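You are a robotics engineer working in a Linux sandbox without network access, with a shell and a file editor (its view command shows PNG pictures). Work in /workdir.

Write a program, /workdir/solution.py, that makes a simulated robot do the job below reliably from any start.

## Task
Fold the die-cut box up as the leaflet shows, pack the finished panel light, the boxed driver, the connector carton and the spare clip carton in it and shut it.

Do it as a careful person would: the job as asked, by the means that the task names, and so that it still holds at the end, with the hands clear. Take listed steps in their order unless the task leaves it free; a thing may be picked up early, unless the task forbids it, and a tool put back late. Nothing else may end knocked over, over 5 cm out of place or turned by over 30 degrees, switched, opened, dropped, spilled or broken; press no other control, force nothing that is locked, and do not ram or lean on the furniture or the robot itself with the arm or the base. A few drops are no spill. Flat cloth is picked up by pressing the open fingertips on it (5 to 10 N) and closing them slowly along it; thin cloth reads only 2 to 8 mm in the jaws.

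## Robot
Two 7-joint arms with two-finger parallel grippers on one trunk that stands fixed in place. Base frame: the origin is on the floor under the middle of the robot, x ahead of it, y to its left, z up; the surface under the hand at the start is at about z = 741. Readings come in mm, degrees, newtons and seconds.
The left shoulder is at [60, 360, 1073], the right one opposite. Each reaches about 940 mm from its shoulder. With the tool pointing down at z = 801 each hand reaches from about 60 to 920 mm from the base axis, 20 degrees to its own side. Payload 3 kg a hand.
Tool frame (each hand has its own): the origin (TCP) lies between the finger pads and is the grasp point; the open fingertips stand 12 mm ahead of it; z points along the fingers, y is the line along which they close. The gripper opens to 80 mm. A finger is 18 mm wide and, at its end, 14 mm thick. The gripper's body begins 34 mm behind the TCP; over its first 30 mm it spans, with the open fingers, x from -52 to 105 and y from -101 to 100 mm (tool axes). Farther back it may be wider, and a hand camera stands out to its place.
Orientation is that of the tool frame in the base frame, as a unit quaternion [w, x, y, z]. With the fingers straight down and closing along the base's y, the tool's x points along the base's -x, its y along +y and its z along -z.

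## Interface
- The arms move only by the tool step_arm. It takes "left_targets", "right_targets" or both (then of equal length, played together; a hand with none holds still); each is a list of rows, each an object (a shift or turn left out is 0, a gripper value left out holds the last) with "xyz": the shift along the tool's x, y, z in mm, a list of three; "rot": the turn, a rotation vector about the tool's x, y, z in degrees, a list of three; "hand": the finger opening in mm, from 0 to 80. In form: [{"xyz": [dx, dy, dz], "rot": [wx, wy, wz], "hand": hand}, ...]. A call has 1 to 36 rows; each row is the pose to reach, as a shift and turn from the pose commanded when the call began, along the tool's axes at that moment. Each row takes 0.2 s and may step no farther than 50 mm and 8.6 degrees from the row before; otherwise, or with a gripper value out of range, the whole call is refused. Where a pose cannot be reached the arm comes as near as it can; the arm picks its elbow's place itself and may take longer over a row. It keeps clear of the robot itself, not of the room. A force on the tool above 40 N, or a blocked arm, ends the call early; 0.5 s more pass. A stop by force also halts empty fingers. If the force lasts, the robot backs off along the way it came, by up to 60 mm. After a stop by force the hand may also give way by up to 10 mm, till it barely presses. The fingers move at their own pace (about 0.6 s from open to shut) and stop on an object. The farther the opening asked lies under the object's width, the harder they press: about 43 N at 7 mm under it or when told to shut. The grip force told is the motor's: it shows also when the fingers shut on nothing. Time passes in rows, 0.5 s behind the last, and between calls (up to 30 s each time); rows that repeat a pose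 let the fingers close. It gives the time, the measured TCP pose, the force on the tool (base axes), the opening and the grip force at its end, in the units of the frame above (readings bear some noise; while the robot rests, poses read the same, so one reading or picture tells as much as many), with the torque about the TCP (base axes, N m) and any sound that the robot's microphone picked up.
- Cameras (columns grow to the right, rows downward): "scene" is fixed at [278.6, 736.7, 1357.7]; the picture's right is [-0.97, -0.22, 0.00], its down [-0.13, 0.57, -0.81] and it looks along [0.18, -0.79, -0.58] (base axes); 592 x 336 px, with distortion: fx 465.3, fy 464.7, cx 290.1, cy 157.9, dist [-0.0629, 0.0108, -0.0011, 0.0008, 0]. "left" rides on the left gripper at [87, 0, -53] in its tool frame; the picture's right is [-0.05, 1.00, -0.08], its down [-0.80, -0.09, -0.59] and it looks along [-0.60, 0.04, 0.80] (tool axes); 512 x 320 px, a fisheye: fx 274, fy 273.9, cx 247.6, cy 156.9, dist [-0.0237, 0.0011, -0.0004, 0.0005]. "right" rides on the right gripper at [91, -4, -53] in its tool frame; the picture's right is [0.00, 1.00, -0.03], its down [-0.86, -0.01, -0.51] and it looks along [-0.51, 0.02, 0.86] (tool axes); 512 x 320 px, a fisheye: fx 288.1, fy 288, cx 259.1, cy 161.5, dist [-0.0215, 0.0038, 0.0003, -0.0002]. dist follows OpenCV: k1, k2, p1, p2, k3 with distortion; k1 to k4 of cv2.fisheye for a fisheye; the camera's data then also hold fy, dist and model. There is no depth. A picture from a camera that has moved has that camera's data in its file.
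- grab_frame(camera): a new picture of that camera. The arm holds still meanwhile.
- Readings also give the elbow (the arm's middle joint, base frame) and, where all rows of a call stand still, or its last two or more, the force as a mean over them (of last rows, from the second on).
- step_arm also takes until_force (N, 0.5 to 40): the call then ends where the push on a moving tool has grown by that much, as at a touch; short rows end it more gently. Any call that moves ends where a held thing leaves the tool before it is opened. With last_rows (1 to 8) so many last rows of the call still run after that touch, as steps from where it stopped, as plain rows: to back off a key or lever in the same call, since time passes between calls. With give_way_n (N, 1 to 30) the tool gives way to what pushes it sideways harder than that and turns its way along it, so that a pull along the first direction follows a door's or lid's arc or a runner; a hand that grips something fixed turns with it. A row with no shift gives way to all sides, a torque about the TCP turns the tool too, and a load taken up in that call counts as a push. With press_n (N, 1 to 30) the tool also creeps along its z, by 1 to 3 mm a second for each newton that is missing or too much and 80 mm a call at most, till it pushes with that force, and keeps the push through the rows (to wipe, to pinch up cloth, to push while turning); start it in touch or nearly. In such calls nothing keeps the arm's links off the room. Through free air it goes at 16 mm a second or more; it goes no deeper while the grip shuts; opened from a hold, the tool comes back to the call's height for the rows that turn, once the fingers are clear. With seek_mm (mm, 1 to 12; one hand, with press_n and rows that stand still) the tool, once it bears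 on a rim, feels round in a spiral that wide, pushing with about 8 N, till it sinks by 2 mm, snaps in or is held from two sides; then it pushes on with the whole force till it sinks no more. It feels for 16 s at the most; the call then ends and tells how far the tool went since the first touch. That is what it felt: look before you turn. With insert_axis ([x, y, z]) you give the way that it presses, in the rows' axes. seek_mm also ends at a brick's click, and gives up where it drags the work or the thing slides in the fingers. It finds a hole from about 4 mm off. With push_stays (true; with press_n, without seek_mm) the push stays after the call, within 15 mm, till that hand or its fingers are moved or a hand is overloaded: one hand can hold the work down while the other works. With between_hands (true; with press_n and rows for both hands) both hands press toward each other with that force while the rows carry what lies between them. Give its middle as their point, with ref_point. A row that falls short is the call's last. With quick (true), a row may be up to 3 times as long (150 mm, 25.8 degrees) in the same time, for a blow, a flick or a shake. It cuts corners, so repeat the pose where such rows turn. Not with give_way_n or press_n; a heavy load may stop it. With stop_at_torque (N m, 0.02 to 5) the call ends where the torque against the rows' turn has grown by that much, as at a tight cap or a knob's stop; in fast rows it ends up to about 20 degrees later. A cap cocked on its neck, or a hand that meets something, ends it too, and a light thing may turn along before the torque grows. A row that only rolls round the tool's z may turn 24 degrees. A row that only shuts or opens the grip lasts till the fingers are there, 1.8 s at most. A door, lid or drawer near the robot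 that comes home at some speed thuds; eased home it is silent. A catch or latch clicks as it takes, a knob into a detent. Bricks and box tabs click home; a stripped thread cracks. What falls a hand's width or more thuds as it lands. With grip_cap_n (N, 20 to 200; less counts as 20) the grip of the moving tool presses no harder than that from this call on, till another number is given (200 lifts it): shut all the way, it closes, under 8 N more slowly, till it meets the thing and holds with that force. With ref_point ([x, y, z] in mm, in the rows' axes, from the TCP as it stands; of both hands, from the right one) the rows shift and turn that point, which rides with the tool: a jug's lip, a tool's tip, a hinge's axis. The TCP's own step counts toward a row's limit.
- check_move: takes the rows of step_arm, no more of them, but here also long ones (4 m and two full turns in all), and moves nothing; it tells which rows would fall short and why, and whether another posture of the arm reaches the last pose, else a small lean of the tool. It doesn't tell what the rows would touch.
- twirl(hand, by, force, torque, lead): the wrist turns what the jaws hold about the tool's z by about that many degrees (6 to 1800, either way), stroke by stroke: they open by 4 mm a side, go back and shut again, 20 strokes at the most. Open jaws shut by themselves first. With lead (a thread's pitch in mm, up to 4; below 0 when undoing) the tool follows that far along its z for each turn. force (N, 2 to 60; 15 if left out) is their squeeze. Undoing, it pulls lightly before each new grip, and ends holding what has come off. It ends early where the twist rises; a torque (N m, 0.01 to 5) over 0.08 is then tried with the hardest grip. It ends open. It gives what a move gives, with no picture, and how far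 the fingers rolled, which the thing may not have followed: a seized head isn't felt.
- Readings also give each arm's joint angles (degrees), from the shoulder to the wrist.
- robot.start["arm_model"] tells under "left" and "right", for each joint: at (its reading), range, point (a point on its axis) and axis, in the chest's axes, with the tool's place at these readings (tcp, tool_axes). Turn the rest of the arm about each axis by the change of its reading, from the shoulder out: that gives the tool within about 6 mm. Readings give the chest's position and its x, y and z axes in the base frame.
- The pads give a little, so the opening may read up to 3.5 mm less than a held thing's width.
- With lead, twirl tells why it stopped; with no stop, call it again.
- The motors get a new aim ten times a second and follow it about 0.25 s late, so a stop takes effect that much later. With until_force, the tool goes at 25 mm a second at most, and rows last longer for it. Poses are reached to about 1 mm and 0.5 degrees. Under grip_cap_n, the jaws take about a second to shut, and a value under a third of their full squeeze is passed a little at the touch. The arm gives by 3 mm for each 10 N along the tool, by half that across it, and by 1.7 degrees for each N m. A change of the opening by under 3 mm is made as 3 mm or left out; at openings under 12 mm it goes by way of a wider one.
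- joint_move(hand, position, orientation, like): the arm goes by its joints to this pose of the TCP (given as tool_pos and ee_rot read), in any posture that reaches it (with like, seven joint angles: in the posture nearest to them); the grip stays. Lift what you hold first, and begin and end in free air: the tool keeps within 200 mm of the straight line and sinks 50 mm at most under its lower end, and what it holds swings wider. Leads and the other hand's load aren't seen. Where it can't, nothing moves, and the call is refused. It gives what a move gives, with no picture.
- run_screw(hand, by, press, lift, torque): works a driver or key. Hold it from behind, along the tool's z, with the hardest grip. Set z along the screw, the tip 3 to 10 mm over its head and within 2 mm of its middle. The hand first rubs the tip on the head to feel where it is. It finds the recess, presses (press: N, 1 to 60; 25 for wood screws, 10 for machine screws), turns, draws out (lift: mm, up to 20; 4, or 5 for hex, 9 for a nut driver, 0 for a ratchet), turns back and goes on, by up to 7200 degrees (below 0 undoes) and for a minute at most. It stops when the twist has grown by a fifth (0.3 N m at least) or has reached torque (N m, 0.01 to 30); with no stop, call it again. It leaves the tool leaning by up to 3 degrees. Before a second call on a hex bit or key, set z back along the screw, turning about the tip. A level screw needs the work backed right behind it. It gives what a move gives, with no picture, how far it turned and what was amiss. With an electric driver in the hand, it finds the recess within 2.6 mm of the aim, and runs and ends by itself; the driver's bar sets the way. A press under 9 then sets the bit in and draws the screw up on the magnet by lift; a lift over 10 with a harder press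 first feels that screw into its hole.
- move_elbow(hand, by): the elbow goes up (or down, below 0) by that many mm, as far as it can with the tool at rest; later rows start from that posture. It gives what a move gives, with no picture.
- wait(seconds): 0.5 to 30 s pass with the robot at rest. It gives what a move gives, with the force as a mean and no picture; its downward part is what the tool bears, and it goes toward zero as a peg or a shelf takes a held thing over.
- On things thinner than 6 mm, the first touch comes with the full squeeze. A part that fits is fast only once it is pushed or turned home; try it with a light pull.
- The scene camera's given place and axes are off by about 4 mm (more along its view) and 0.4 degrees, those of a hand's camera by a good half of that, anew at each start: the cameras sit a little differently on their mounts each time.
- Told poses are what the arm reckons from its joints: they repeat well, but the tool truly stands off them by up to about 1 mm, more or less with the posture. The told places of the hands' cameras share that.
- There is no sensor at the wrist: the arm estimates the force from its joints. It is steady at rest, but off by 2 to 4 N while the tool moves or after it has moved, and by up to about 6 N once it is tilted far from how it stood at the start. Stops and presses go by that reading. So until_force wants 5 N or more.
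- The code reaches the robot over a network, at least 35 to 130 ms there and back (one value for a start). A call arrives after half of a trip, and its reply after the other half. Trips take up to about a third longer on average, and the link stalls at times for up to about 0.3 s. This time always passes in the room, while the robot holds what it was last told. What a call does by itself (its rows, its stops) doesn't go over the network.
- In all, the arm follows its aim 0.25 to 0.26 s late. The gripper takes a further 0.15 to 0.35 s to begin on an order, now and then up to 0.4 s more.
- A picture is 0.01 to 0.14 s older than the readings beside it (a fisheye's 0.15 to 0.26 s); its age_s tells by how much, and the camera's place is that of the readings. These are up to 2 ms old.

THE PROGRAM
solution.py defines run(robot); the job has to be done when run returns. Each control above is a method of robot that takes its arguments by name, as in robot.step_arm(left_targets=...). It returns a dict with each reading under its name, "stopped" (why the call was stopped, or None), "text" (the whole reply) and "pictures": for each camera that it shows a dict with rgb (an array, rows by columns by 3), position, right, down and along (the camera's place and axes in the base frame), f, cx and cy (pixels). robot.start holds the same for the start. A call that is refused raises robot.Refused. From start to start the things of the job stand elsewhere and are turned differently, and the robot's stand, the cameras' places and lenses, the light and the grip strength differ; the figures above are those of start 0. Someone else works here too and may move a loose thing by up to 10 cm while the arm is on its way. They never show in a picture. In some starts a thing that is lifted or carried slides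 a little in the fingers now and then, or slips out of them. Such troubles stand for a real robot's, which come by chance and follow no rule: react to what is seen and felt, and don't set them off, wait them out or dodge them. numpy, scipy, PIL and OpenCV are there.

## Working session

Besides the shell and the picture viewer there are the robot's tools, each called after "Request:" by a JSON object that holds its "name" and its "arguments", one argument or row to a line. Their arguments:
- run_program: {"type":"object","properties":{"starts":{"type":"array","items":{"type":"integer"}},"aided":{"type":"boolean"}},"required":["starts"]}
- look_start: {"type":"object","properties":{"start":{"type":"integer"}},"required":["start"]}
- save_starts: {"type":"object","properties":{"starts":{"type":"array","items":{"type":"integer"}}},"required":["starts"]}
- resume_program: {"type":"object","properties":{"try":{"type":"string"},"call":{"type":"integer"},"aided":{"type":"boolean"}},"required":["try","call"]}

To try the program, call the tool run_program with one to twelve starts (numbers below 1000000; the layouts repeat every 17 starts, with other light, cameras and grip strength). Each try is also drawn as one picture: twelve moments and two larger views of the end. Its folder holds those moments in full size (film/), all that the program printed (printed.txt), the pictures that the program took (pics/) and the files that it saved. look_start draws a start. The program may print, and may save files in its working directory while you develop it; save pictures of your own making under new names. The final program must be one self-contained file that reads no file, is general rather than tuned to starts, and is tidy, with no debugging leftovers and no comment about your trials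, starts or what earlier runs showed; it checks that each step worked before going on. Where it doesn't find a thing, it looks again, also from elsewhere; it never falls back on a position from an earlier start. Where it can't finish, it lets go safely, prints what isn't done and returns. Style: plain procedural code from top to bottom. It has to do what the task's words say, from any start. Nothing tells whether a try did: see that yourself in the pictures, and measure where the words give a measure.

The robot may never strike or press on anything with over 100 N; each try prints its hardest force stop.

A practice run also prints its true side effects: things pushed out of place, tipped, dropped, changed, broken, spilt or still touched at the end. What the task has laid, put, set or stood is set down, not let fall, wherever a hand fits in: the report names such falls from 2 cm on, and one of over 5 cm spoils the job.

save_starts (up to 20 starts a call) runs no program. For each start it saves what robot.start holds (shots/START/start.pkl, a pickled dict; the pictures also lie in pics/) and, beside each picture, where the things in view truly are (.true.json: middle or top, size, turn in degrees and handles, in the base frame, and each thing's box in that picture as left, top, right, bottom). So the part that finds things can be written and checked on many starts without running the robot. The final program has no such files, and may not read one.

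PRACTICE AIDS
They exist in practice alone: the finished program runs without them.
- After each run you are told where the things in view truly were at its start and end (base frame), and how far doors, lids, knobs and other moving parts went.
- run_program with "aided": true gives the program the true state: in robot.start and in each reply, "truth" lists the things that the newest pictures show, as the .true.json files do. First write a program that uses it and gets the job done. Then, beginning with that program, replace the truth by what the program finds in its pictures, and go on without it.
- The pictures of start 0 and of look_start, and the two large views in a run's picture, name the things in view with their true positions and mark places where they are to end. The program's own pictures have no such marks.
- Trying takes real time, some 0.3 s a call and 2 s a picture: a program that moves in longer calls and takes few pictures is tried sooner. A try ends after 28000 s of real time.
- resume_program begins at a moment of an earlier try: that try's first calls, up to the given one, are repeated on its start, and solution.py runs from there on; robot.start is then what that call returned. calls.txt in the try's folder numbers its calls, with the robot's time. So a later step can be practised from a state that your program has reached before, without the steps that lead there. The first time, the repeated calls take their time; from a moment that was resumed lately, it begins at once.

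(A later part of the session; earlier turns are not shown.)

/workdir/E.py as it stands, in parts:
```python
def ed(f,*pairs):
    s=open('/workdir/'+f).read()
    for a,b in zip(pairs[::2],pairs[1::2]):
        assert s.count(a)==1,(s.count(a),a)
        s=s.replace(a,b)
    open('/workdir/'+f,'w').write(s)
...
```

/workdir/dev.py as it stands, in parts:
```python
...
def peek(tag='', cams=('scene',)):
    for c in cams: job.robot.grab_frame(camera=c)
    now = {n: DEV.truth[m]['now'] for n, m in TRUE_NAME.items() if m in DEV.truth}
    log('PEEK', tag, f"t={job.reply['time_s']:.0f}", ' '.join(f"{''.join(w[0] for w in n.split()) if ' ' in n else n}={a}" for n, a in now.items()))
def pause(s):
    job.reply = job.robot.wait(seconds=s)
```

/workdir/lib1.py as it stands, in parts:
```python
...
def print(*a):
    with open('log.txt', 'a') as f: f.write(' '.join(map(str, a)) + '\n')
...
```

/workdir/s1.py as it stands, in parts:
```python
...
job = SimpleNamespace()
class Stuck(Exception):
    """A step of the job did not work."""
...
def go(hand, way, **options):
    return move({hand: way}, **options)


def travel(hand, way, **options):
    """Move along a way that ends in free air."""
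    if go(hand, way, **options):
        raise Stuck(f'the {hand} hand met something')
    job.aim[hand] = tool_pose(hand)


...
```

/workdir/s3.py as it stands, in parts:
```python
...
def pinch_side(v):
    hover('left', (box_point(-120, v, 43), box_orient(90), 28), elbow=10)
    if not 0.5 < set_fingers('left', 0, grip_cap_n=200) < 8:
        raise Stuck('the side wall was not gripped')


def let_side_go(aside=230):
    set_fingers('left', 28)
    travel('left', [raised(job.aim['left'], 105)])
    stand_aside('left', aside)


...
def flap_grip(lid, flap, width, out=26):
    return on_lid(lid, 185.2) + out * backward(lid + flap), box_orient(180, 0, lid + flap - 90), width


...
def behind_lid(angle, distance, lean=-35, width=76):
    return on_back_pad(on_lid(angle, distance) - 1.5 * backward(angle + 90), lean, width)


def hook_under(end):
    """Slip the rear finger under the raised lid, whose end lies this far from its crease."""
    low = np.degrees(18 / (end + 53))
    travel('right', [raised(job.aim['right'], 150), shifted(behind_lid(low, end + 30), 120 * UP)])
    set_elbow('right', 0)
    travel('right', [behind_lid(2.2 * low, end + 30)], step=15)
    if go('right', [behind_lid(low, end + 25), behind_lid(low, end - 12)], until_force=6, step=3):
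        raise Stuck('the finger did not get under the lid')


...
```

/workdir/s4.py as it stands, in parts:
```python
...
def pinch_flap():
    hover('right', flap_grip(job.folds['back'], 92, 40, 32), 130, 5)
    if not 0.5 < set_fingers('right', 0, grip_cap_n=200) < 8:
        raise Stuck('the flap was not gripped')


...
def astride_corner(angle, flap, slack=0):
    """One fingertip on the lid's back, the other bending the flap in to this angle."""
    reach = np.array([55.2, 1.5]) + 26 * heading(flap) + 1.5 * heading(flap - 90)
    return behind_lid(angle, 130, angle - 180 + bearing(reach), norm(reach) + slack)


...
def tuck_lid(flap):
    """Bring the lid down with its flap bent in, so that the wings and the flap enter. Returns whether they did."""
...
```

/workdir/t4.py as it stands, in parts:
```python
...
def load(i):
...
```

```bash
cd /workdir && cat s4.py; echo ------; cat dev.py; echo ------; cat x1.py; echo -----; cat B.py; cat S.sh; cat L.sh; cat E.py
```

```text
# ---------------------------------------------------------------- packing

LAMP_PLACE = np.array([24.5, -10.0])
CARTON_LANE = -86.5


def take_lamp():
    """Lift the panel light out of its rack by its top."""
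    for _ in range(3):
        views = []
        for shift in ((-50, -80), (-10, 80)):
            travel('left', [raised(job.aim['left'], 260), (job.rack + [*shift, 250], orient(180, 12), 80)])
            views.append(take_view('left'))
        lamp = find_lamp(views)
        if lamp is None:
            continue
        job.rack = lamp.middle
        grasp = lamp.middle + 58 * UP, orient(180 + lamp.yaw), 70
        travel('left', [shifted(grasp, 100 * UP)])
        set_elbow('left', 0)
        travel('left', [shifted(grasp, 50 * UP)], step=20)
        if not go('left', [grasp], step=3, until_force=6) and 32 < set_fingers('left', 0, grip_cap_n=200) < 40:
            if not go('left', [shifted(grasp[:2], 85 * UP)], step=10) and holds_something('left'):
                return
        set_fingers('left', 70)
    raise Stuck('the panel light could not be lifted')


def lay_lamp():
    """Lean the light on the front wall, face up, let it go, and push it off the wall."""
    along, across = box_vector(0, *heading(35)), box_vector(0, *heading(125))
    leaning = box_point(24, 87.3, 56.8) + 29 * along + 18 * across, box_orient(0, 0, 55)
    if go('left', [(box_point(24, 120, 235), box_orient(0)), shifted(leaning, 70 * UP), shifted(leaning, 25 * UP)], step=25):
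        raise Stuck('the panel light slipped')
    feel('left', shifted(leaning, -8 * UP))
    resting = job.aim['left']
    go('left', [opened(resting, width) for width in (36, 38, 42, 46, 50, 54, 54, 54)])
    travel('left', [shifted(resting, 55 * along), shifted(resting, 55 * along + 40 * UP)], step=12)
    upright = box_orient(90)
    travel('left', [(box_point(25, 160, 170), upright, 0), (box_point(25, 135, 110), upright)])
    go('left', [(box_point(25, v, z), upright) for v, z in ((112, 102), (104, 96), (98, 92))], step=2.5)


def find_lamp_in_box(views):
    """Where the light's face lies in the tray, as (u, v), or None unless it lies flat."""
    def model(values, view):
        return outline_of(view, LAMP_RIM @ np.eye(2, 3) + box_point(*values, 39), SHADES[WHITE, BROWN])
    fits = []
    for u, v, _ in block((0, 15, 30), (-25, -10, 5), (0,)):
        values = fit_outline(views, model, (u, v), (20, 20))
        found, in_view = edge_evidence(views, model, values)
        fits.append((found / max(in_view, 60), *values))
    return np.array(max(fits)[1:]) if max(fits)[0] > 0.55 else None


def slide_lamp(u, v, shift):
    """Press lightly on the light's face and slide it."""
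    upright = box_orient(90)
    hover('left', (box_point(u, v, 66), upright, 0), 92)
    idle = reading('left', 'ft_force')
    if not feel('left', (box_point(u, v, 45), upright)):
        raise Stuck('the panel light was not felt')
    pose = job.aim['left']
    go('left', [pose] * 3 + [shifted(pose, box_vector(*shift, 0))], press_n=float(np.clip(6 + idle[2], 2, 12)), step=2)
    travel('left', [raised(job.aim['left'], 110)])
    stand_aside('left', 150)


def pinch_flap():
    hover('right', flap_grip(job.folds['back'], 92, 40, 32), 130, 5)
    if not 0.5 < set_fingers('right', 0, grip_cap_n=200) < 8:
        raise Stuck('the flap was not gripped')


def pack_lamp():
    shift_tray(min(90, job.rack[1] - 300))
    pinch_flap()
    take_lamp()
    lay_lamp()
    slide_lamp(25, -35, (0, -30))
    for _ in range(4):
        place = find_lamp_in_box(look(['left']))
        if place is None:
            slide_lamp(25, -35, (0, -10))
        elif np.any(abs(place - LAMP_PLACE) > (2, 3)):
            slide_lamp(*place, LAMP_PLACE - place)
        else:
            stand_aside('left', 300)
            set_fingers('right', 40)
            stand_aside('right')
            return
    raise Stuck('the panel light does not lie in its place')


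def lower_carton(v, width):
    """Carry the held carton over the lid, and set it down beside the light. Returns whether it lies there."""
    upright = box_orient(180)
    position = job.aim['right'][0]
    corner = np.array([min(position[0], job.origin[0] + 60), position[1], position[2]]), job.aim['right'][1]
    if go('right', [corner, (box_point(CARTON_LANE + 30, -230, 98), upright), (box_point(CARTON_LANE, v, 98), upright)], step=25):
        return False
    for u in CARTON_LANE + np.array([0, -5, 5]):
        if go('right', [(box_point(u, v, 88), upright)], step=10):
            return False
        if not go('right', [(box_point(u, v, 34), upright)], step=3, until_force=6):
            feel('right', (box_point(u, v, 19), upright))
        if not holds_something('right'):
            return False
        if in_box(job.aim['right'][0])[2] < 38:
            set_fingers('right', width + 5)
            travel('right', [raised(job.aim['right'], 95)], step=10)
            return True
        go('right', [raised(job.aim['right'], 88)], step=10)
    raise Stuck('a carton does not fit in')


def nudge(start, end):
    """Push a carton along its lane with the shut fingers."""
    upright = job.aim['right'][1]
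    travel('right', [(box_point(CARTON_LANE, start, 95), upright, 0), (box_point(CARTON_LANE, start, 75), upright)])
    if not go('right', [(box_point(CARTON_LANE, start, 26), upright)], step=3, until_force=6):
        go('right', [(box_point(CARTON_LANE, end, 26), upright)], step=3, until_force=6)
    away = shifted(job.aim['right'], box_vector(0, 4 * np.sign(start - end), 0))
    travel('right', [away, raised(away, 95)], step=15)


def pack_carton(name, span, v):
    for _ in range(5):
        spot_carton(name)
        grasp = choose_grasp(name, [span], [0])
        if grasp is None:
            set_aside(name, distance_to(covered_by_box(GRID, job.origin, job.yaw)))
        elif take_carton(name, grasp) and lower_carton(v, reading('right', 'grip_width')):
            del job.cartons[name]
            return
    raise Stuck(f'the {name} could not be packed')


def pack_cartons():
    look(HANDS)
    pack_carton('boxed driver', 0, -24)
    nudge(33, -5)
    pack_carton('connector carton', 1, 38)
    nudge(2, 35)
    pack_carton('spare clip carton', 1, 15)
    stand_aside('right')
    look(HANDS)


# ---------------------------------------------------------------- shutting

def astride_corner(angle, flap, slack=0):
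    """One fingertip on the lid's back, the other bending the flap in to this angle."""
    reach = np.array([55.2, 1.5]) + 26 * heading(flap) + 1.5 * heading(flap - 90)
    return behind_lid(angle, 130, angle - 180 + bearing(reach), norm(reach) + slack)


def ease_lid_up():
    """Lift the lid by its flap and let it back, so that it rests a little above the table."""
    for top in (64, 76, 84):
        pinch_flap()
        go('right', [flap_grip(top * t, 92 + (40 - top) * t, 0, 32) for t in np.linspace(0, 1, 16)])
        travel('right', [flap_grip(top * t, 92 + (40 - top) * t, 0, 32) for t in np.linspace(1, 0.25, 10)]
               + [flap_grip(16, 88, 40, 32)] * 4 + [flap_grip(16, 88, 40, 90)])
        travel('right', [(box_point(-110, -290, 215), box_orient(180), 80)])
        job.folds['back'] = 14
        look(HANDS, 'back')
        if job.folds['back'] > 7:
            return
    raise Stuck('the lid does not stay off the table')


def tuck_lid(flap):
    """Bring the lid down with its flap bent in, so that the wings and the flap enter. Returns whether they did."""
    for first, last in ((110, 128), (128, 150), (150, 163), (163, 169)):
        way = [astride_corner(angle, np.interp(angle, (110, 130), (96, flap))) for angle in np.linspace(first, last, 8)]
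        if go('right', way, until_force=12):
            travel('right', [astride_corner(angle, 96) for angle in np.linspace(first, 110, 12)])
            return False
    return True


def shut_lid():
    ease_lid_up()
    pinch_side(70)
    hook_under(185.2)
    go('right', [behind_lid(angle, np.interp(angle, (5, 30, 90), (174, 168, 160))) for angle in np.linspace(5, 100, 28)])
    go('right', [behind_lid(102, 150, -45), astride_corner(105, 90, 12), astride_corner(110, 96)], step=8)
    let_side_go(320)
    if not (tuck_lid(106) or tuck_lid(116)):
        raise Stuck('the wings and the flap do not go in')
    for angles in ((169, 175), (175, 181)):
        go('right', [behind_lid(angle, 140, -10) for angle in np.linspace(*angles, 8)], until_force=12, step=4)
    go('right', [job.aim['right']] * 10, press_n=12)
    travel('right', [raised(job.aim['right'], 130)], step=8)
    stand_aside('right')
    stand_aside('left')
    job.folds.update(back=90, lid=90, flap=90)
    look(HANDS, 'lid')
    if job.folds['lid'] < 87:
        raise Stuck('the lid is not down')


# ---------------------------------------------------------------- the whole job

def begin(robot):
    job.robot, job.reply, job.arms, job.heard = robot, robot.start, robot.start['arm_model'], ''
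    job.aim = {hand: tool_pose(hand) for hand in HANDS}
    job.mount = {hand: np.zeros(6) for hand in HANDS}
    job.folds = dict.fromkeys(PANELS, 0)


STEPS = [survey, clear_work_place, slide_blank, check_cameras, fold_sides, fold_ears, fold_front, crease_lid,
         pack_lamp, pack_cartons, shut_lid]
------


# ================================================================ practice only
import pickle, traceback, zlib, base64, sys, time
DEV = SimpleNamespace(n=0, truth={}, states={}, looks=[], views=[], override=False, t0=time.time())
np.set_printoptions(suppress=True, precision=1, legacy='1.25')
def log(*a):
    with open('log.txt', 'a') as f: f.write(' '.join(map(str, a)) + '\n')
def num(v, d=0):
    return ' '.join(f'{x:.{d}f}' for x in np.ravel(v))
class Proxy:
    def __init__(self, robot):
        self.r, self.Refused, self.start = robot, robot.Refused, robot.start
        if 'left_tool_pos' not in self.start: self.start = self.wait(seconds=0.5)
    def __getattr__(self, name):
        def call(**kw):
            DEV.n += 1
            try: r = getattr(self.r, name)(**kw)
            except self.Refused as e:
                log(f' #{DEV.n} REFUSED {name}', str(e)[:150]); raise
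            if name == 'grab_frame':
                DEV.truth.update({t['name']: t for t in r.get('truth', [])}); DEV.rgb = r['pictures'][kw['camera']]['rgb']
            elif name != 'wait':
                DEV.truth = {}
            if name in ('step_arm', 'joint_move') and hasattr(job, 'origin'):
                f = sys._getframe(1)
                while f.f_code.co_name in ('move', 'go', 'travel', 'feel', 'set_fingers'): f = f.f_back
                Q = spin(UP, job.yaw)
                for h in HANDS:
                    if h + '_targets' in kw or kw.get('hand') == h:
                        p = np.array(r[h + '_tool_pos'])
                        st = '' if not r['stopped'] else 'touch' if 'changed by' in r['stopped'] else 'STOP ' + r['stopped'][8:100]
                        log(f" #{DEV.n} {f.f_code.co_name[:9]} {h[0]} [{num(in_box(p), 1)}] e[{num((p - job.aim[h][0]) @ Q)}] F[{num(np.array(r[h + '_ft_force']) @ Q)}] w{r[h + '_grip_width']:.1f}/{r[h + '_grasp_force']:.1f}",
                            f"o[{num(np.array(r[OTHER[h] + '_ft_force']) @ Q)}]", st, '|', num(r[h + '_joint angles']))
                extra = [l for l in r['text'].split('\n') if not l.startswith(('left_', 'right_', 'time_s', 'chest', 'left joints allow', 'right joints allow', 'stopped in', 'stops so far'))]
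                if extra and name == 'step_arm': log(f' #{DEV.n} TEXT', ' / '.join(extra).replace('hand out of reach, approached as far as the arm can', 'OOR')[:200])
            return r
        return call
def state():
    return pickle.dumps({k: v for k, v in vars(job).items() if k not in ('robot', 'reply')})
def true_box():
    T = DEV.truth
    if 'die-cut box' not in T: return None
    pts = [((0, 0), T['die-cut box']['centre'][:2])]
    back = T.get('die-cut box back wall', {}).get('now', 99)
    for n, p in (('front wall', (0, 97.5)), ('back wall', (0, -97.5)), ('left side', (119.5, 0)), ('right side', (-119.5, 0)), ('lid', (0, -150.5)), ('lid flap', (0, -335.7))):
        if 'die-cut box ' + n in T and ('lid' not in n or abs(back) < 3): pts.append((p, T['die-cut box ' + n]['pivot'][:2]))
    a, b = (np.array(x) @ [1, 1j] for x in zip(*pts))
    yaw = (T['die-cut box']['yaw']) % 360 - 180
    r = np.sum((b - b.mean()) * np.conj(a - a.mean())) + 3000 * np.exp(1j * np.radians(yaw)); r /= abs(r)
    c = b.mean() - r * a.mean()
    return np.array([c.real, c.imag, T['die-cut box']['foot_top_z'][0]]), np.degrees(np.angle(r))
TRUE_NAME = {n: 'die-cut box ' + {'front': 'front wall', 'ledge': 'wall top', 'inner': 'inner wall', 'back': 'back wall', 'flap': 'lid flap'}.get(n, n.replace('far', 'left').replace('near', 'right').replace('wing', 'lid wing')) for n in PANELS}
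def report(tag, creases=()):
    t = true_box()
    now = {n: DEV.truth[m]['now'] for n, m in TRUE_NAME.items() if m in DEV.truth}
    short = lambda n: ''.join(w[0] for w in n.split()) if ' ' in n else n[:3]
    txt = ' '.join(f"{short(n)}={now.get(n, np.nan):.0f}" + (f"({job.folds[n]:.0f})" if n in creases else '') for n in PANELS if n in creases or abs(now.get(n, 0)) > 1.5)
    err, over = '', ''
    if t:
        e = np.r_[(job.origin - t[0]) @ spin(UP, job.yaw), job.yaw - t[1]]; err = f'err[{num(e, 1)}]'
        if DEV.override and hasattr(DEV, 'cal') and (norm(e[:2]) > 3 or abs(e[3]) > 1.2):
            job.origin[:2], job.yaw, over = t[0][:2], t[1], 'OVERRIDE'
    for n in creases:
        if DEV.override and n in now and abs(now[n] - job.folds[n]) > 5: job.folds[n], over = now[n], over + ' OVERANGLE'
    log(f'LOOK #{DEV.n} {tag} [{num(job.origin)} {job.yaw:.1f}]', err, txt, over)
def things(tag):
    for n, t in DEV.truth.items():
        if n in CARTONS or 'light' in n: log(f'  {tag} {n[:9]} [{num(in_box(np.array(t["centre"])))}] yaw {t["yaw"] - job.yaw:.0f} tilt {t["tilt"]}')
def keep(kind, args, before):
    DEV.looks.append(dict(kind=kind, n=DEV.n, args=args, state=zlib.compress(before), truth=dict(DEV.truth), views=DEV.views)); DEV.views = []
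def wrap(name, after=None, mark=False):
    inner = globals()[name]
    def outer(*a, **k):
        before = state(); out = None
        if mark:
            DEV.states[DEV.n] = zlib.compress(before); log(f'== #{DEV.n} {name}', *[x for x in a if np.isscalar(x)], f"t={job.reply['time_s']:.0f} real={time.time() - DEV.t0:.0f}")
        try:
            out = inner(*a, **k); return out
        finally:
            if after: after(a, out, before)
    globals()[name] = outer
def after_view(a, v, before):
    DEV.views.append(dict(v, rgb=cv2.imencode('.png', DEV.rgb)[1], free=cv2.imencode('.png', v['free'].astype(np.uint8))[1], truth=dict(DEV.truth)))
def after_look(a, out, before):
    keep('look', a, before); report(''.join(h[0] for h in a[0]) + f' {getattr(DEV, "share", 0):.2f}', a[1:])
def after_carton(a, c, before):
    keep('carton', a[:1], before); t = {k: t for v in DEV.looks[-1]['views'] for k, t in v['truth'].items()}
    DEV.seen = dict(getattr(DEV, 'seen', {}), **t); t = DEV.seen.get(a[0])
    log('FIND', a[0][:9], c and f'[{num(c.foot[:2])}] {c.yaw:.0f} h{c.size[2]} s{c.share:.2f}', c and t and f"err[{num(c.foot[:2] - t['centre'][:2], 1)} {(c.yaw - t['yaw'] + 90) % 180 - 90:.0f}]")
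def after_lamp(a, c, before):
    t = {k: t for v in DEV.views for k, t in v['truth'].items()}; DEV.seen = t; t = t.get('finished panel light'); keep('lamp', (), before)
    log('FIND lamp', c and num(c.middle), c and t and f"err[{num(c.middle - t['centre'], 1)} {c.yaw - t['yaw']:.1f}]")
def after_cal(a, out, before):
    keep('cal', (), before); report('cal'); DEV.cal = 1; log('  mount', num(job.mount['left'], 2), '/', num(job.mount['right'], 2))
def after_in_box(a, out, before):
    log('FIND lamp in box', out); things('true')
wrap('take_view', after_view); wrap('look', after_look); wrap('find_carton', after_carton); wrap('find_lamp', after_lamp)
wrap('fit_box', lambda a, out, before: setattr(DEV, 'share', out or 0)); wrap('check_cameras', after_cal); wrap('find_lamp_in_box', after_in_box)
wrap('look_at_blank', lambda a, out, before: (keep('blank', (), before), report('blank')))
for _n in '''survey set_aside slide_blank check_cameras fold_sides stand_up crease_lid clear_work_place fold_ears fold_ear fold_front roll_front lock_front shift_tray fold_wing raise_back fold_flap
pack_lamp take_lamp lay_lamp pack_cartons pack_carton shut_lid hook_under'''.split():
    if _n in globals(): wrap(_n, mark=True)
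def rest(first='survey', last=None):
    names = [s.__name__ for s in STEPS]
    for n in names[names.index(first):names.index(last) + 1 if last else None]: globals()[n]()
def run(robot):
    DEV.n = FIRST_CALL
    proxy = Proxy(robot)
    try:
        if STATE:
            vars(job).update(pickle.loads(zlib.decompress(base64.b64decode(STATE))), robot=proxy, reply=proxy.start); DEV.cal = 1
        else: begin(proxy)
        exec(SCRIPT, globals())
        log('DONE')
    except Exception as e:
        log('FAIL', repr(e), ' < '.join(f'{f.name}:{f.lineno}' for f in traceback.extract_tb(e.__traceback__)[::-1] if f.name not in ('outer', 'run', '<module>')))
    pickle.dump((DEV.states, DEV.looks), open('dev.pkl', 'wb'))
    DEV.override = False
    for c in ('scene', 'left', 'right'): proxy.grab_frame(camera=c)
    report('end'); things('end')
def peek(tag='', cams=('scene',)):
    for c in cams: job.robot.grab_frame(camera=c)
    now = {n: DEV.truth[m]['now'] for n, m in TRUE_NAME.items() if m in DEV.truth}
    log('PEEK', tag, f"t={job.reply['time_s']:.0f}", ' '.join(f"{''.join(w[0] for w in n.split()) if ' ' in n else n}={a}" for n, a in now.items()))
def pause(s):
    job.reply = job.robot.wait(seconds=s)
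------
peek('start',('right','left','scene'));things('start')
pinch_flap()
top=76
go('right', [flap_grip(top * t, 92 + (40 - top) * t, 0, 32) for t in np.linspace(0, 1, 16)])
travel('right', [flap_grip(top * t, 92 + (40 - top) * t, 0, 32) for t in np.linspace(1, 0.25, 10)] + [flap_grip(16, 88, 40, 32)] * 4 + [flap_grip(16, 88, 40, 90)])
pinch_side(70)
hook_under(185.2)
go('right', [behind_lid(angle, np.interp(angle, (5, 30, 90), (174, 168, 160))) for angle in np.linspace(5, 100, 28)])
go('right', [behind_lid(102, 150, -45), astride_corner(105, 90, 12), astride_corner(110, 96)], step=8)
let_side_go(320)
tuck_lid(106)
peek('169')
go('right', [behind_lid(angle, 140, -10) for angle in np.linspace(169,173, 8)], until_force=12, step=4)
peek('173')
go('right', [behind_lid(168, 140, -10)], step=3)
peek('off');pause(5);peek('+5')
go('right', [behind_lid(angle, 140, -10) for angle in np.linspace(169,178, 8)], until_force=12, step=4)
peek('178')
go('right', [behind_lid(168, 140, -10)], step=3)
peek('off');pause(5);peek('+5')
go('right', [behind_lid(angle, 140, -10) for angle in np.linspace(169,181, 8)], until_force=12, step=4)
for n in (12,25):
    go('right', [job.aim['right']] * 12, press_n=n)
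    peek(f'press {n}')
    go('right', [behind_lid(166, 140, -10)], step=3)
    peek('off');pause(5);peek('+5');pause(25);peek('+30')
    if n==12: go('right', [behind_lid(angle, 140, -10) for angle in np.linspace(169,181, 8)], until_force=12, step=4)
-----
#!/usr/bin/env python3
# B.py 'script' [run_dir call]
import sys,pickle,base64
src=''.join(open(f'/workdir/s{k}.py').read() for k in (1,2,3,4))+open('/workdir/dev.py').read()
state,first=None,0
if len(sys.argv)>2:
    first=int(sys.argv[3]);state=base64.b64encode(pickle.load(open(f'/workdir/runs/{sys.argv[2]}/dev.pkl','rb'))[0][first])
src+=f'SCRIPT = {sys.argv[1]!r}\nSTATE = {state!r}\nFIRST_CALL = {first}\n'
compile(src,'solution.py','exec');open('/workdir/solution.py','w').write(src)
#!/bin/bash
# S.sh run : one short block per start
for d in $(ls -d runs/$1* | sort -V); do echo "--- $d $(grep '^==' $d/log.txt | tail -1)"; grep -E "^FAIL|^DONE|STOP|REFUSED|TEXT" $d/log.txt | grep -v "held thing left\|heard: click" | sed -e 's/ |.*//' -e 's/the force on the tool passed its limit at//' -e 's/(the read.*//' | cut -c1-170 | tail -${2:-6}; done
#!/bin/bash
# L.sh run_glob : summary ; L.sh run_glob from to [cols] : calls
for d in runs/$1*; do echo "--- $d"
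if [ -z "$2" ]; then grep -E "^[A-Z=]|^  |STOP|TEXT|REFUSED" $d/log.txt | sed -e 's/ |.*//' | cut -c1-150
else awk -v a=$2 -v b=$3 'match($0,/#[0-9]+/){n=substr($0,RSTART+1,RLENGTH-1)+0} n>=a&&n<=b' $d/log.txt | { if [ -z "$4" ]; then sed -e 's/ |.*//'; else cat; fi; } | sed -e 's/-0\([] ]\)/0\1/g' | cut -c1-170; fi; done
def ed(f,*pairs):
    s=open('/workdir/'+f).read()
    for a,b in zip(pairs[::2],pairs[1::2]):
        assert s.count(a)==1,(s.count(a),a)
        s=s.replace(a,b)
    open('/workdir/'+f,'w').write(s)
def cut(f,a,b,new):
    s=open('/workdir/'+f).read();i=s.index(a);j=s.index(b,i+1) if b else len(s)
    open('/workdir/'+f,'w').write(s[:i]+new+s[j:])
```

```bash
cd /workdir && ./L.sh 073_start5 690 800 | head -120; ./L.sh 074 690 800 | head -40
```

```text
--- runs/073_start5
 #690 stand_asi r [30.2 -229.5 235.4] e[0 0 0] F[-1 1 1] w79.5/0.1 o[1 2 -1] 
LOOK #694 lr 0.60 [535 -16 743 -8.4] err[1.3 0.3 -0.4 0.8] fro=90 led=80 inn=99 bac=3 lid=-3 fla=91 fw=89 fbe=89 nw=88 nbe=88 
== #694 shut_lid t=1341 real=1827
 #695 hover r [-0.5 -334.5 129.1] e[-1 0 -1] F[-1 2 2] w40.2/0.0 o[0 1 0] 
 #696 set_elbow r [-0.6 -334.6 129.0] e[0 0 0] F[-1 2 2] w40.2/0.0 o[0 1 0] 
 #697 hover r [-0.2 -334.1 33.6] e[0 0 0] F[-1 0 0] w40.2/0.1 o[0 1 0] 
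 #698 pinch_fla r [-0.3 -334.3 33.8] e[0 0 0] F[-1 0 -1] w2.7/27.5 o[0 1 0] 
 #699 ease_lid_ r [0.0 -181.8 240.2] e[0 -1 1] F[-3 -1 0] w2.7/27.1 o[-1 2 0] 
 #700 ease_lid_ r [0.6 -306.0 154.8] e[1 -1 0] F[0 1 1] w39.9/0.0 o[0 1 0] 
 #701 ease_lid_ r [-110.2 -289.6 213.6] e[0 0 -1] F[0 0 -1] w79.8/0.1 o[1 1 0] 
LOOK #705 lr 0.73 [531 -17 743 -8.2] err[0.7 0.0 -0.4 -0.0] fro=90 led=80 inn=99 bac=7(7) lid=-2 fla=86 fw=89 ffe=90 nw=88 nbe=88 
 #706 hover r [-0.5 -329.3 129.8] e[0 0 0] F[0 1 0] w39.9/0.0 o[1 0 1] 
 #707 set_elbow r [-0.5 -329.4 129.0] e[0 0 -1] F[0 1 0] w39.9/0.0 o[1 0 1] 
 #708 hover r [0.0 -329.0 61.2] e[0 0 0] F[-2 0 1] w39.9/0.0 o[1 0 1] 
 #709 pinch_fla r [-0.0 -328.8 61.1] e[0 0 0] F[0 3 1] w3.0/27.2 o[2 0 1] 
 #710 ease_lid_ r [-0.9 -133.3 256.0] e[-1 0 0] F[2 0 0] w3.0/27.5 o[1 1 1] 
 #711 ease_lid_ r [0.1 -304.6 154.5] e[0 0 0] F[-1 2 0] w39.9/0.0 o[1 0 0] 
 #712 ease_lid_ r [-110.5 -288.8 214.5] e[0 1 -1] F[0 1 2] w79.8/0.0 o[0 1 -1] 
LOOK #716 lr 0.73 [531 -17 743 -8.3] err[0.6 -0.2 -0.4 0.2] fro=90 led=80 inn=99 bac=10(9) fla=85 fw=89 ffe=90 nw=88 nbe=88 
 #717 hover l [-120.1 69.7 99.8] e[0 0 0] F[0 2 0] w28.2/0.0 o[1 1 2] 
 #718 hover l [-120.7 70.3 43.0] e[-1 0 0] F[0 0 1] w28.2/0.0 o[1 3 0] 
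 #719 pinch_sid l [-120.4 70.7 42.9] e[0 0 0] F[0 0 1] w3.0/27.3 o[1 3 0] 
== #719 hook_under 185.2 t=1388 real=1895
 #720 hook_unde r [0.0 -342.3 172.2] e[0 -1 0] F[-3 0 1] w75.9/0.2 o[0 0 0] 
 #721 set_elbow r [0.1 -342.6 171.6] e[0 0 -1] F[-2 0 2] w75.9/0.1 o[1 -1 0] 
 #722 hook_unde r [0.6 -337.7 76.8] e[1 1 0] F[-2 0 0] w75.9/0.0 o[0 0 0] 
 #723 hook_unde r [-0.4 -299.8 48.8] e[0 -1 0] F[-2 -3 1] w76.2/0.5 o[0 2 1] 
 #724 shut_lid r [-0.4 -46.1 244.4] e[0 1 0] F[-1 1 1] w75.9/0.5 o[1 1 1] 
 #725 shut_lid r [0.1 -40.7 207.0] e[0 0 0] F[0 -3 2] w61.2/0.4 o[1 1 1] 
 #726 let_side_ l [-120.5 70.1 42.9] e[0 0 0] F[1 0 0] w27.9/0.1 o[0 -3 2] 
 #727 let_side_ l [-120.6 70.5 105.4] e[0 0 0] F[1 1 -1] w27.9/0.1 o[1 -3 3] 
 #728 stand_asi l [-120.2 134.6 124.6] e[0 0 -1] F[0 0 1] w27.9/0.1 o[0 -2 2] 
 #729 stand_asi l [-120.2 155.4 205.6] e[0 0 1] F[0 0 0] w27.9/0.1 o[0 -2 2] 
 #730 stand_asi l [30.7 320.4 233.9] e[1 0 -1] F[0 0 0] w79.8/0.0 o[0 -2 3] 
 #731 tuck_lid r [0.2 2.5 180.6] e[0 0 0] F[-1 -2 4] w58.5/0.7 o[1 1 0] 
 #732 tuck_lid r [-0.2 42.8 133.9] e[0 1 0] F[0 0 3] w55.5/0.6 o[1 0 0] 
 #733 tuck_lid r [-0.0 56.6 100.6] e[0 0 0] F[1 1 2] w55.8/0.7 o[1 1 0] 
 #734 tuck_lid r [-0.3 60.3 84.0] e[0 0 0] F[-1 2 2] w55.8/0.6 o[1 1 0] 
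 #735 shut_lid r [-0.2 77.3 87.5] e[0 0 0] F[1 -1 5] w75.9/0.9 o[1 0 0] 
 #736 shut_lid r [-0.0 77.5 73.1] e[0 0 1] F[-1 0 3] w75.6/0.1 o[1 0 0] 
 #737 shut_lid r [0.2 78.3 71.5] e[0 0 -1] F[-4 -3 12] w75.9/1.0 o[1 0 0] 
 #738 shut_lid r [0.2 78.1 124.8] e[0 0 -5] F[1 1 0] w75.6/0.1 o[1 0 0] 
 #739 stand_asi r [-0.9 -135.2 145.1] e[-1 0 0] F[-2 2 0] w75.6/0.1 o[1 1 0] 
 #740 stand_asi r [0.5 -154.6 205.1] e[0 0 0] F[-2 0 2] w75.6/0.0 o[1 1 0] 
 #741 stand_asi r [30.6 -229.5 234.5] e[1 1 -1] F[-1 3 -1] w79.8/0.2 o[1 0 1] 
 #742 stand_asi l [30.1 229.3 235.4] e[0 -1 0] F[2 0 0] w79.8/0.0 o[-1 2 0] 
LOOK #746 lr 0.89 [531 -13 743 -7.9] err[0.6 -0.0 -0.4 0.2] fro=90 led=80 inn=99 bac=87 lid=86(83) fla=91 fs=90 fw=89 ffe=90 fbe=89 nfe=90 nbe=90 
FAIL Stuck('the lid is not down') shut_lid:1464 < rest:1583
LOOK #749 end [531 -13 743 -7.9] err[0.5 0.0 -0.4 0.2] fro=90 led=80 inn=99 bac=87 lid=86 fla=91 fs=90 fw=89 ffe=90 fbe=89 ns=90 nw=88 nfe=90 nbe=90 
  end finished  [25 -11 20] yaw 180 tilt 180
  end boxed dri [-88 -57 14] yaw 90 tilt 0
  end connector [-91 69 13] yaw 0 tilt 0
  end spare cli [-89 12 13] yaw 180 tilt 0
--- runs/074_start5
 #698 hover r [-0.5 -334.6 129.1] e[-1 0 -1] F[-1 2 1] w40.2/0.0 o[1 0 0] 
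 #699 set_elbow r [-0.5 -334.6 129.1] e[0 0 0] F[-1 2 1] w40.2/0.0 o[1 0 0] 
 #700 hover r [-0.3 -334.0 33.4] e[0 1 0] F[0 1 1] w40.2/0.0 o[0 0 0] 
 #701 pinch_fla r [-0.1 -334.5 33.0] e[0 0 0] F[0 0 0] w2.7/26.8 o[0 0 -1] 
 #702 <module> r [0.8 -133.3 256.1] e[1 0 0] F[1 -1 -1] w2.7/27.3 o[0 0 -1] 
 #703 <module> r [-0.2 -305.0 154.4] e[0 0 0] F[-1 1 -2] w39.9/0.0 o[0 1 0] 
 #704 hover l [-120.5 69.9 99.4] e[0 0 -1] F[1 1 0] w27.9/0.0 o[-1 2 1] 
 #705 hover l [-119.8 69.9 43.5] e[0 0 0] F[1 1 1] w27.9/0.0 o[0 1 2] 
 #706 pinch_sid l [-119.8 70.0 43.4] e[0 0 0] F[1 0 1] w3.0/27.1 o[0 0 2] 
== #706 hook_under 185.2 t=1364 real=1676
 #707 hook_unde r [0.4 -340.5 172.5] e[0 1 0] F[0 1 1] w75.9/0.1 o[0 1 1] 
 #708 set_elbow r [-0.2 -340.1 172.2] e[-1 0 0] F[-1 1 0] w75.9/0.0 o[1 0 1] 
 #709 hook_unde r [0.3 -338.0 76.4] e[0 0 0] F[-1 1 1] w75.9/0.1 o[1 0 1] 
 #710 hook_unde r [0.3 -303.2 49.9] e[0 -4 1] F[-1 1 1] w75.9/0.1 o[0 2 1] touch
FAIL Stuck('the finger did not get under the lid') hook_under:1225
LOOK #713 end [535 -16 743 -8.4] err[0.6 -1.6 -0.4 -0.3] fro=90 led=80 inn=99 bac=8 lid=-2 fla=88 fw=89 ns=90 nw=88 nfe=90 nbe=88 
  end finished  [25 -12 20] yaw 180 tilt 180
  end boxed dri [-88 -57 14] yaw 90 tilt 0
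  end connector [-90 71 13] yaw 0 tilt 0
  end spare cli [-89 13 13] yaw 180 tilt 0
```

```bash
cd /workdir && ls runs/073_start5 runs/073_start5/film; ls runs | tail -15; python3 - <<'E'
import json,glob
f=sorted(glob.glob('shots/5/*.true.json')+glob.glob('shots/5/pics/*.true.json'))
print(f)
d=json.load(open(f[-1]))
for t in (d if isinstance(d,list) else d.get('things',d)): print(t)
E
```

```text
runs/073_start5:
calls.txt
dev.pkl
film
film.png
log.txt
pics
printed.txt
solution.py

runs/073_start5/film:
00_0s.png
01_47s.png
02_102s.png
03_153s.png
04_245s.png
05_341s.png
06_537s.png
07_738s.png
08_913s.png
09_1066s.png
10_1320s.png
11_1445s.png
069_start0
070_start0
071_start12
071_start15
071_start3
072_start12
073_start0
073_start1
073_start2
073_start3
073_start4
073_start5
073_start6
073_start7
074_start5
['shots/5/pics/000_left.true.json', 'shots/5/pics/000_right.true.json', 'shots/5/pics/000_scene.true.json']
{'name': 'die-cut box', 'centre': [608.0, -6.0, 744.0], 'size': [239.0, 195.0, 3.0], 'yaw': 159.0, 'tilt': 0, 'foot_top_z': [743.0, 746.0], 'box': [248, 166, 358, 253]}
{'name': 'finished panel light', 'centre': [645.0, 289.0, 831.0], 'size': [170.0, 170.0, 36.0], 'yaw': -7.0, 'tilt': 92, 'foot_top_z': [745.0, 917.0], 'box': [197, 246, 266, 308]}
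{'name': 'die-cut box inside', 'top': [607.0, -8.0, 746.0], 'size': [212.0, 158.0], 'yaw': 159.0}
{'name': 'boxed driver', 'centre': [607.0, -486.0, 754.0], 'size': [70.0, 36.0, 22.0], 'yaw': 68.0, 'tilt': 0, 'foot_top_z': [743.0, 765.0]}
{'name': 'connector carton', 'centre': [671.0, -496.0, 753.0], 'size': [42.0, 30.0, 20.0], 'yaw': -8.0, 'tilt': 0, 'foot_top_z': [743.0, 763.0], 'box': [327, 99, 336, 110]}
{'name': 'spare clip carton', 'centre': [459.0, -470.0, 753.0], 'size': [42.0, 34.0, 20.0], 'yaw': 168.0, 'tilt': 0, 'foot_top_z': [743.0, 763.0]}
{'name': 'die-cut box lid flap', 'centre': [477.0, -339.0, 744.0], 'handles': [[472.0, -353.0, 744.0]], 'moves': 'turns', 'axis': [-0.93, 0.36, 0.0], 'pivot': [485.0, -318.0, 744.0], 'now': 0.0, 'shut_open': [90.0, 0.0], 'box': [368, 138, 403, 164]}
{'name': 'die-cut box right side', 'centre': [472.0, 47.0, 744.0], 'moves': 'turns', 'axis': [0.36, 0.93, 0.0], 'pivot': [496.0, 38.0, 744.0], 'now': 0.0, 'shut_open': [90.0, 0.0], 'box': [311, 209, 373, 266]}
{'name': 'die-cut box lid', 'centre': [519.0, -232.0, 744.0], 'moves': 'turns', 'axis': [-0.93, 0.36, 0.0], 'pivot': [553.0, -146.0, 744.0], 'now': 0.0, 'shut_open': [90.0, 0.0], 'box': [308, 144, 403, 197]}
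{'name': 'die-cut box right front ear', 'centre': [517.0, 162.0, 744.0], 'handles': [[529.0, 182.0, 744.0]], 'moves': 'turns', 'axis': [0.93, -0.36, 0.0], 'pivot': [505.0, 135.0, 744.0], 'now': 0.0, 'shut_open': [90.0, 0.0], 'box': [296, 252, 327, 279]}
{'name': 'die-cut box left lid wing', 'centre': [644.0, -285.0, 744.0], 'handles': [[655.0, -303.0, 744.0]], 'moves': 'turns', 'axis': [-0.36, -0.93, 0.0], 'pivot': [626.0, -274.0, 744.0], 'now': 0.0, 'shut_open': [90.0, 0.0], 'box': [306, 131, 327, 157]}
{'name': 'die-cut box right back ear', 'centre': [427.0, -68.0, 744.0], 'handles': [[422.0, -90.0, 744.0]], 'moves': 'turns', 'axis': [-0.93, 0.36, 0.0], 'pivot': [437.0, -40.0, 744.0], 'now': 0.0, 'shut_open': [90.0, 0.0], 'box': [359, 198, 382, 220]}
{'name': 'spring clip', 'centre': [572.0, 291.0, 831.0], 'handles': [[567.0, 304.0, 831.0]], 'moves': 'turns', 'axis': [0.0, -0.04, 1.0], 'pivot': [584.0, 281.0, 830.0], 'now': -0.0, 'shut_open': [0.0, 140.0], 'box': [264, 280, 268, 298]}
{'name': 'die-cut box right lid wing', 'centre': [391.0, -186.0, 744.0], 'handles': [[372.0, -192.0, 744.0]], 'moves': 'turns', 'axis': [0.36, 0.93, 0.0], 'pivot': [412.0, -191.0, 744.0], 'now': 0.0, 'shut_open': [90.0, 0.0], 'box': [369, 166, 411, 198]}
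{'name': 'die-cut box front wall', 'centre': [653.0, 110.0, 744.0], 'moves': 'turns', 'axis': [0.93, -0.36, 0.0], 'pivot': [643.0, 85.0, 744.0], 'now': -0.0, 'shut_open': [90.0, 0.0], 'box': [232, 201, 310, 268]}
{'name': 'die-cut box wall top', 'centre': [664.0, 138.0, 744.0], 'moves': 'turns', 'axis': [0.93, -0.36, 0.0], 'pivot': [662.0, 134.0, 744.0], 'now': -0.0, 'shut_open': [90.0, 0.0], 'box': [232, 212, 295, 268]}
```

View /workdir/runs/073_start5/film.png

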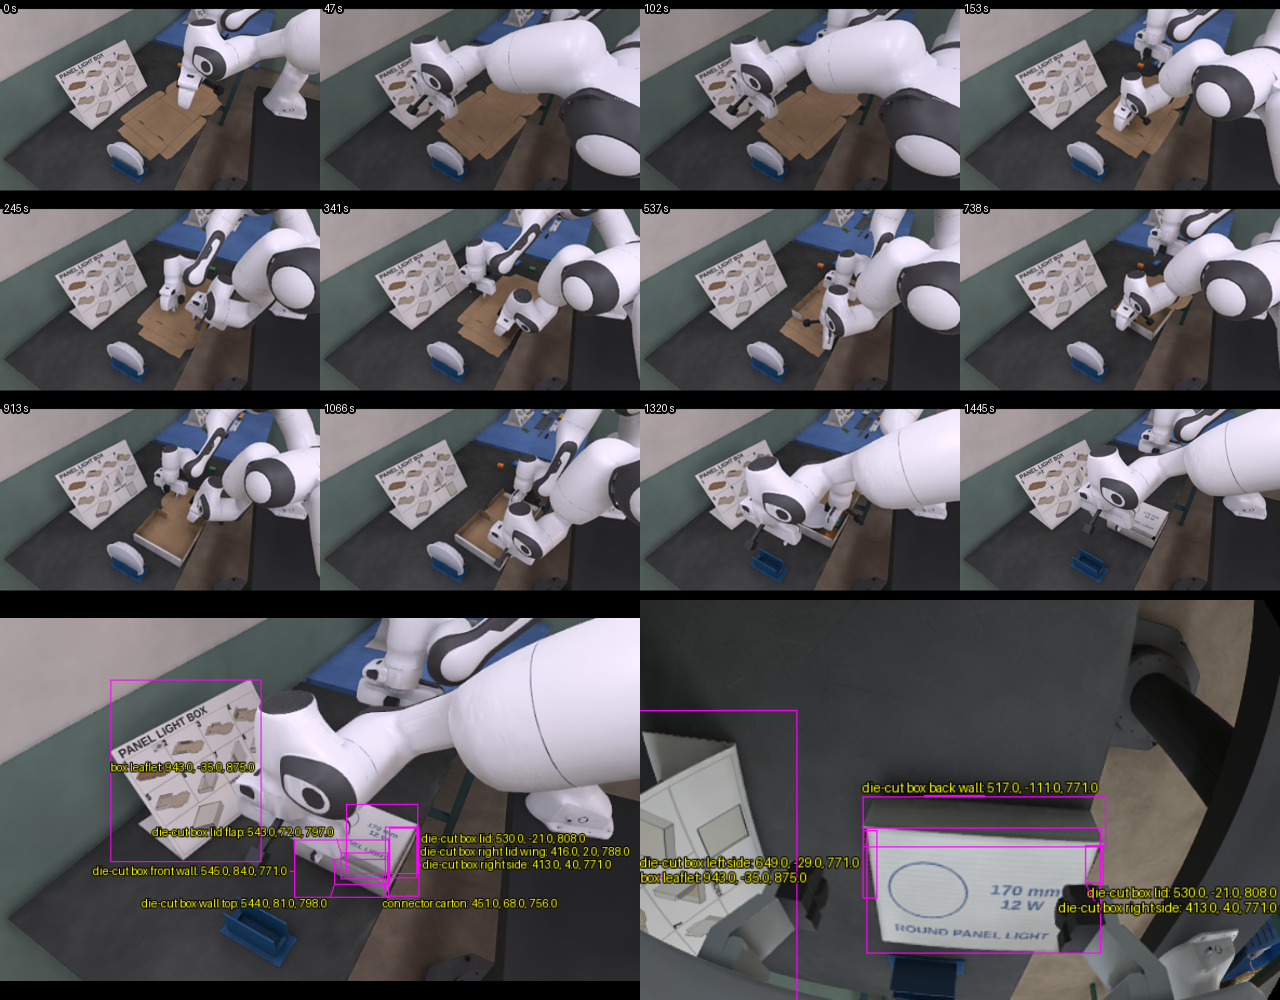

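```bash
cd /workdir && ls runs/073_start5/pics | tail -12; ls runs/066_start12/pics | tail; tail -30 runs/066_start12/log.txt | cut -c1-220
```

```text
775_right.json
775_right.png
804_left.json
804_left.png
806_right.json
806_right.png
807_scene.json
807_scene.png
808_left.json
808_left.png
809_right.json
809_right.png
529_left.json
529_left.png
531_left.json
531_left.png
533_left.json
533_left.png
535_left.json
535_left.png
537_left.json
537_left.png
#1 784s l [1.5, 328.9, 170.4] e [1.5, -1.1, 0.4] 0.3 F [1, -1, 0] w 0.0 21 q [-13, 17, -2, 124, 40, 65, -141] o [0, 1, 0] 
#2 785s r [-0.5, -341.8, 160.9] e [-0.5, -0.9, 0.2] 0.3 F [0, -2, 0] w 75.9 0 q [81, -37, -88, 164, -6, 16, 8] o [1, -1, 0] 
elbow right -88.4 -31.5
#4 790s r [-0.5, -337.6, 78.7] e [-0.5, 0.0, 0.2] 0.5 F [1, -3, 3] w 75.9 0 q [38, 13, -29, 152, 87, 39, -61] o [1, -2, 0] 
#5 793s r [-0.4, -302.2, 50.5] e [-0.4, -0.3, 0.6] 0.4 F [0, -5, 1] w 75.9 0 q [39, 20, -24, 148, 96, 39, -64] o [1, -2, 0] 
#6 797s r [0.7, -183.4, 220.9] e [0.7, -0.1, 0.3] 0.4 F [0, -4, 0] w 75.9 1 q [46, -5, -17, 148, 64, 28, -17] o [1, -2, 0] 
#7 800s r [0.5, -47.4, 244.7] e [0.5, -0.2, 0.4] 0.4 F [0, -5, 1] w 75.9 0 q [50, 6, -10, 132, 62, 25, -2] o [1, -2, -1] 
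#9 TRUTH  BaWa=88 InWa=96 Li=10 LiFl=90 WaTo=84 lBaEa=90 lLiWi=86 lSi=89 rBaEa=90 rLiWi=86 rSi=90 [([502.0, 75.0, 733.0], 170.0, 0)]
#10 802s r [0.3, -50.6, 217.6] e [0.3, -0.4, 0.7] 0.2 F [1, -5, 2] w 75.9 0 q [46, 9, -8, 133, 95, 31, -35] o [1, -2, -1] 
#11 805s r [0.5, 11.1, 177.8] e [0.5, -0.1, 0.9] 0.2 F [1, -3, 3] w 55.8 1 q [64, 22, -19, 121, 44, 27, 19] o [2, -2, 0] 
#12 TRUTH  BaWa=90 FrWa=90 InWa=96 Li=38 LiFl=110 WaTo=84 lLiWi=86 lSi=89 rBaEa=90 rLiWi=86 rSi=90 [([502.0, 76.0, 733.0], 170.0, 0)]
#13 808s r [1.0, 49.9, 135.3] e [1.0, -0.5, 1.4] 0.2 F [-1, -4, 2] w 55.8 1 q [71, 36, -27, 103, 24, 45, 42] o [2, -2, -1] 
#14 TRUTH  BaWa=90 FrWa=90 InWa=96 Li=59 LiFl=106 WaTo=84 lBaEa=90 lLiWi=87 lSi=89 rLiWi=88 rSi=90 [([502.0, 76.0, 733.0], 170.0, 0)]
#15 811s r [0.5, 66.5, 102.2] e [0.5, 0.0, 1.7] 0.3 F [0, -1, 2] w 55.4 0 q [72, 48, -29, 88, 18, 60, 50] o [1, -2, -1] 
#16 TRUTH  BaWa=90 FrWa=90 InWa=96 Li=72 LiFl=102 WaTo=84 lLiWi=87 lSi=89 rBaEa=90 rLiWi=88 rSi=90 [([502.0, 76.0, 733.0], 170.0, 0)]
#17 813s r [0.5, 70.3, 85.3] e [0.5, -0.1, 1.2] 0.4 F [-1, 0, 3] w 55.4 1 q [71, 54, -28, 80, 16, 67, 52] o [1, -1, -1] 
#18 TRUTH  BaWa=90 FrWa=90 InWa=96 Li=79 LiFl=102 WaTo=84 lLiWi=88 rBaEa=90 rLiWi=88 rSi=90 [([502.0, 76.0, 733.0], 170.0, 0)]
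#19 816s r [0.2, 76.8, 87.7] e [0.2, -0.3, 0.7] 0.2 F [-1, -1, 2] w 75.2 0 q [65, 41, -18, 102, 32, 33, 36] o [1, -1, -2] 
#20 TRUTH  BaWa=90 FrWa=90 InWa=96 Li=85 LiFl=94 WaTo=84 lLiWi=88 rBaEa=90 rLiWi=88 rSi=90 [([502.0, 76.0, 733.0], 170.0, 0)]
#21 818s r [0.5, 77.5, 74.2] e [0.5, -0.2, 1.8] 0.2 F [-1, -2, 2] w 75.2 0 q [64, 43, -18, 101, 33, 32, 35] o [2, -1, -2] 
#22 TRUTH  BaWa=90 FrWa=90 InWa=96 Li=91 LiFl=93 WaTo=84 lLiWi=88 lSi=89 rBaEa=90 rLiWi=88 rSi=90 [([502.0, 76.0, 733.0], 170.0, 0)]
#23 821s r [0.9, 78.2, 71.4] e [0.9, 0.5, -1.0] 0.8 F [-1, -7, 11] w 75.9 1 q [65, 44, -18, 101, 32, 33, 36] o [2, -1, -2] 
#24 TRUTH  BaWa=90 FrWa=90 InWa=96 Li=92 LiFl=93 WaTo=84 lLiWi=88 lSi=90 rBaEa=90 rLiWi=88 rSi=90 [([502.0, 76.0, 733.0], 170.0, 0)]
#25 824s r [0.7, 78.3, 125.1] e [-0.2, 0.1, -4.9] 1.0 F [0, -3, 0] w 75.6 0 q [66, 37, -20, 103, 29, 36, 38] o [2, -1, -2] 
#26 TRUTH  BaWa=90 FrWa=90 InWa=96 Li=92 LiFl=93 WaTo=84 lLiWi=88 lSi=90 rBaEa=90 rLiWi=88 rSi=90 [([502.0, 76.0, 733.0], 170.0, 0)]
```

```bash
cd /workdir && python3 - <<'E'
from E import *
ed('s3.py',"""    if go('right', [behind_lid(low, end + 25), behind_lid(low, end - 12)], until_force=6, step=3):
        raise Stuck('the finger did not get under the lid')
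""","""    if go('right', [behind_lid(low, end + 25), behind_lid(low, end - 4)], until_force=6, step=3):
        raise Stuck('the finger did not get under the lid')
    go('right', [behind_lid(low, end - 12)], until_force=6, step=3)
""")
E
cat > x1.py <<'E'
pinch_flap()
top=76
go('right', [flap_grip(top * t, 92 + (40 - top) * t, 0, 32) for t in np.linspace(0, 1, 16)])
peek('top',('scene','left'))
travel('right', [flap_grip(top * t, 92 + (40 - top) * t, 0, 32) for t in np.linspace(1, 0.25, 10)] + [flap_grip(16, 88, 40, 32)] * 4 + [flap_grip(16, 88, 40, 90)])
peek('rest',('scene','left'))
pinch_side(70)
hook_under(185.2)
go('right', [behind_lid(angle, np.interp(angle, (5, 30, 90), (174, 168, 160))) for angle in np.linspace(5, 100, 28)])
go('right', [behind_lid(102, 150, -45), astride_corner(105, 90, 12), astride_corner(110, 96)], step=8)
let_side_go(320)
tuck_lid(106)
C=('left','right')
peek('169',C)
go('right', [behind_lid(angle, 140, -10) for angle in np.linspace(169,178, 8)], until_force=12, step=4)
peek('178',C)
go('right', [behind_lid(168, 140, -10)], step=3)
peek('off',C)
go('right', [behind_lid(angle, 140, -10) for angle in np.linspace(169,181, 8)], until_force=12, step=4)
for n in (12,25):
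    go('right', [job.aim['right']] * 12, press_n=n)
    peek(f'press {n}',C)
    go('right', [behind_lid(166, 140, -10)], step=3)
    peek('off',C);pause(20);peek('+20',C)
    if n==12: go('right', [behind_lid(angle, 150, -10) for angle in np.linspace(169,181, 8)], until_force=12, step=4)
E
./B.py "$(cat x1.py)" 073_start5 694
```

```text
(no output)
```

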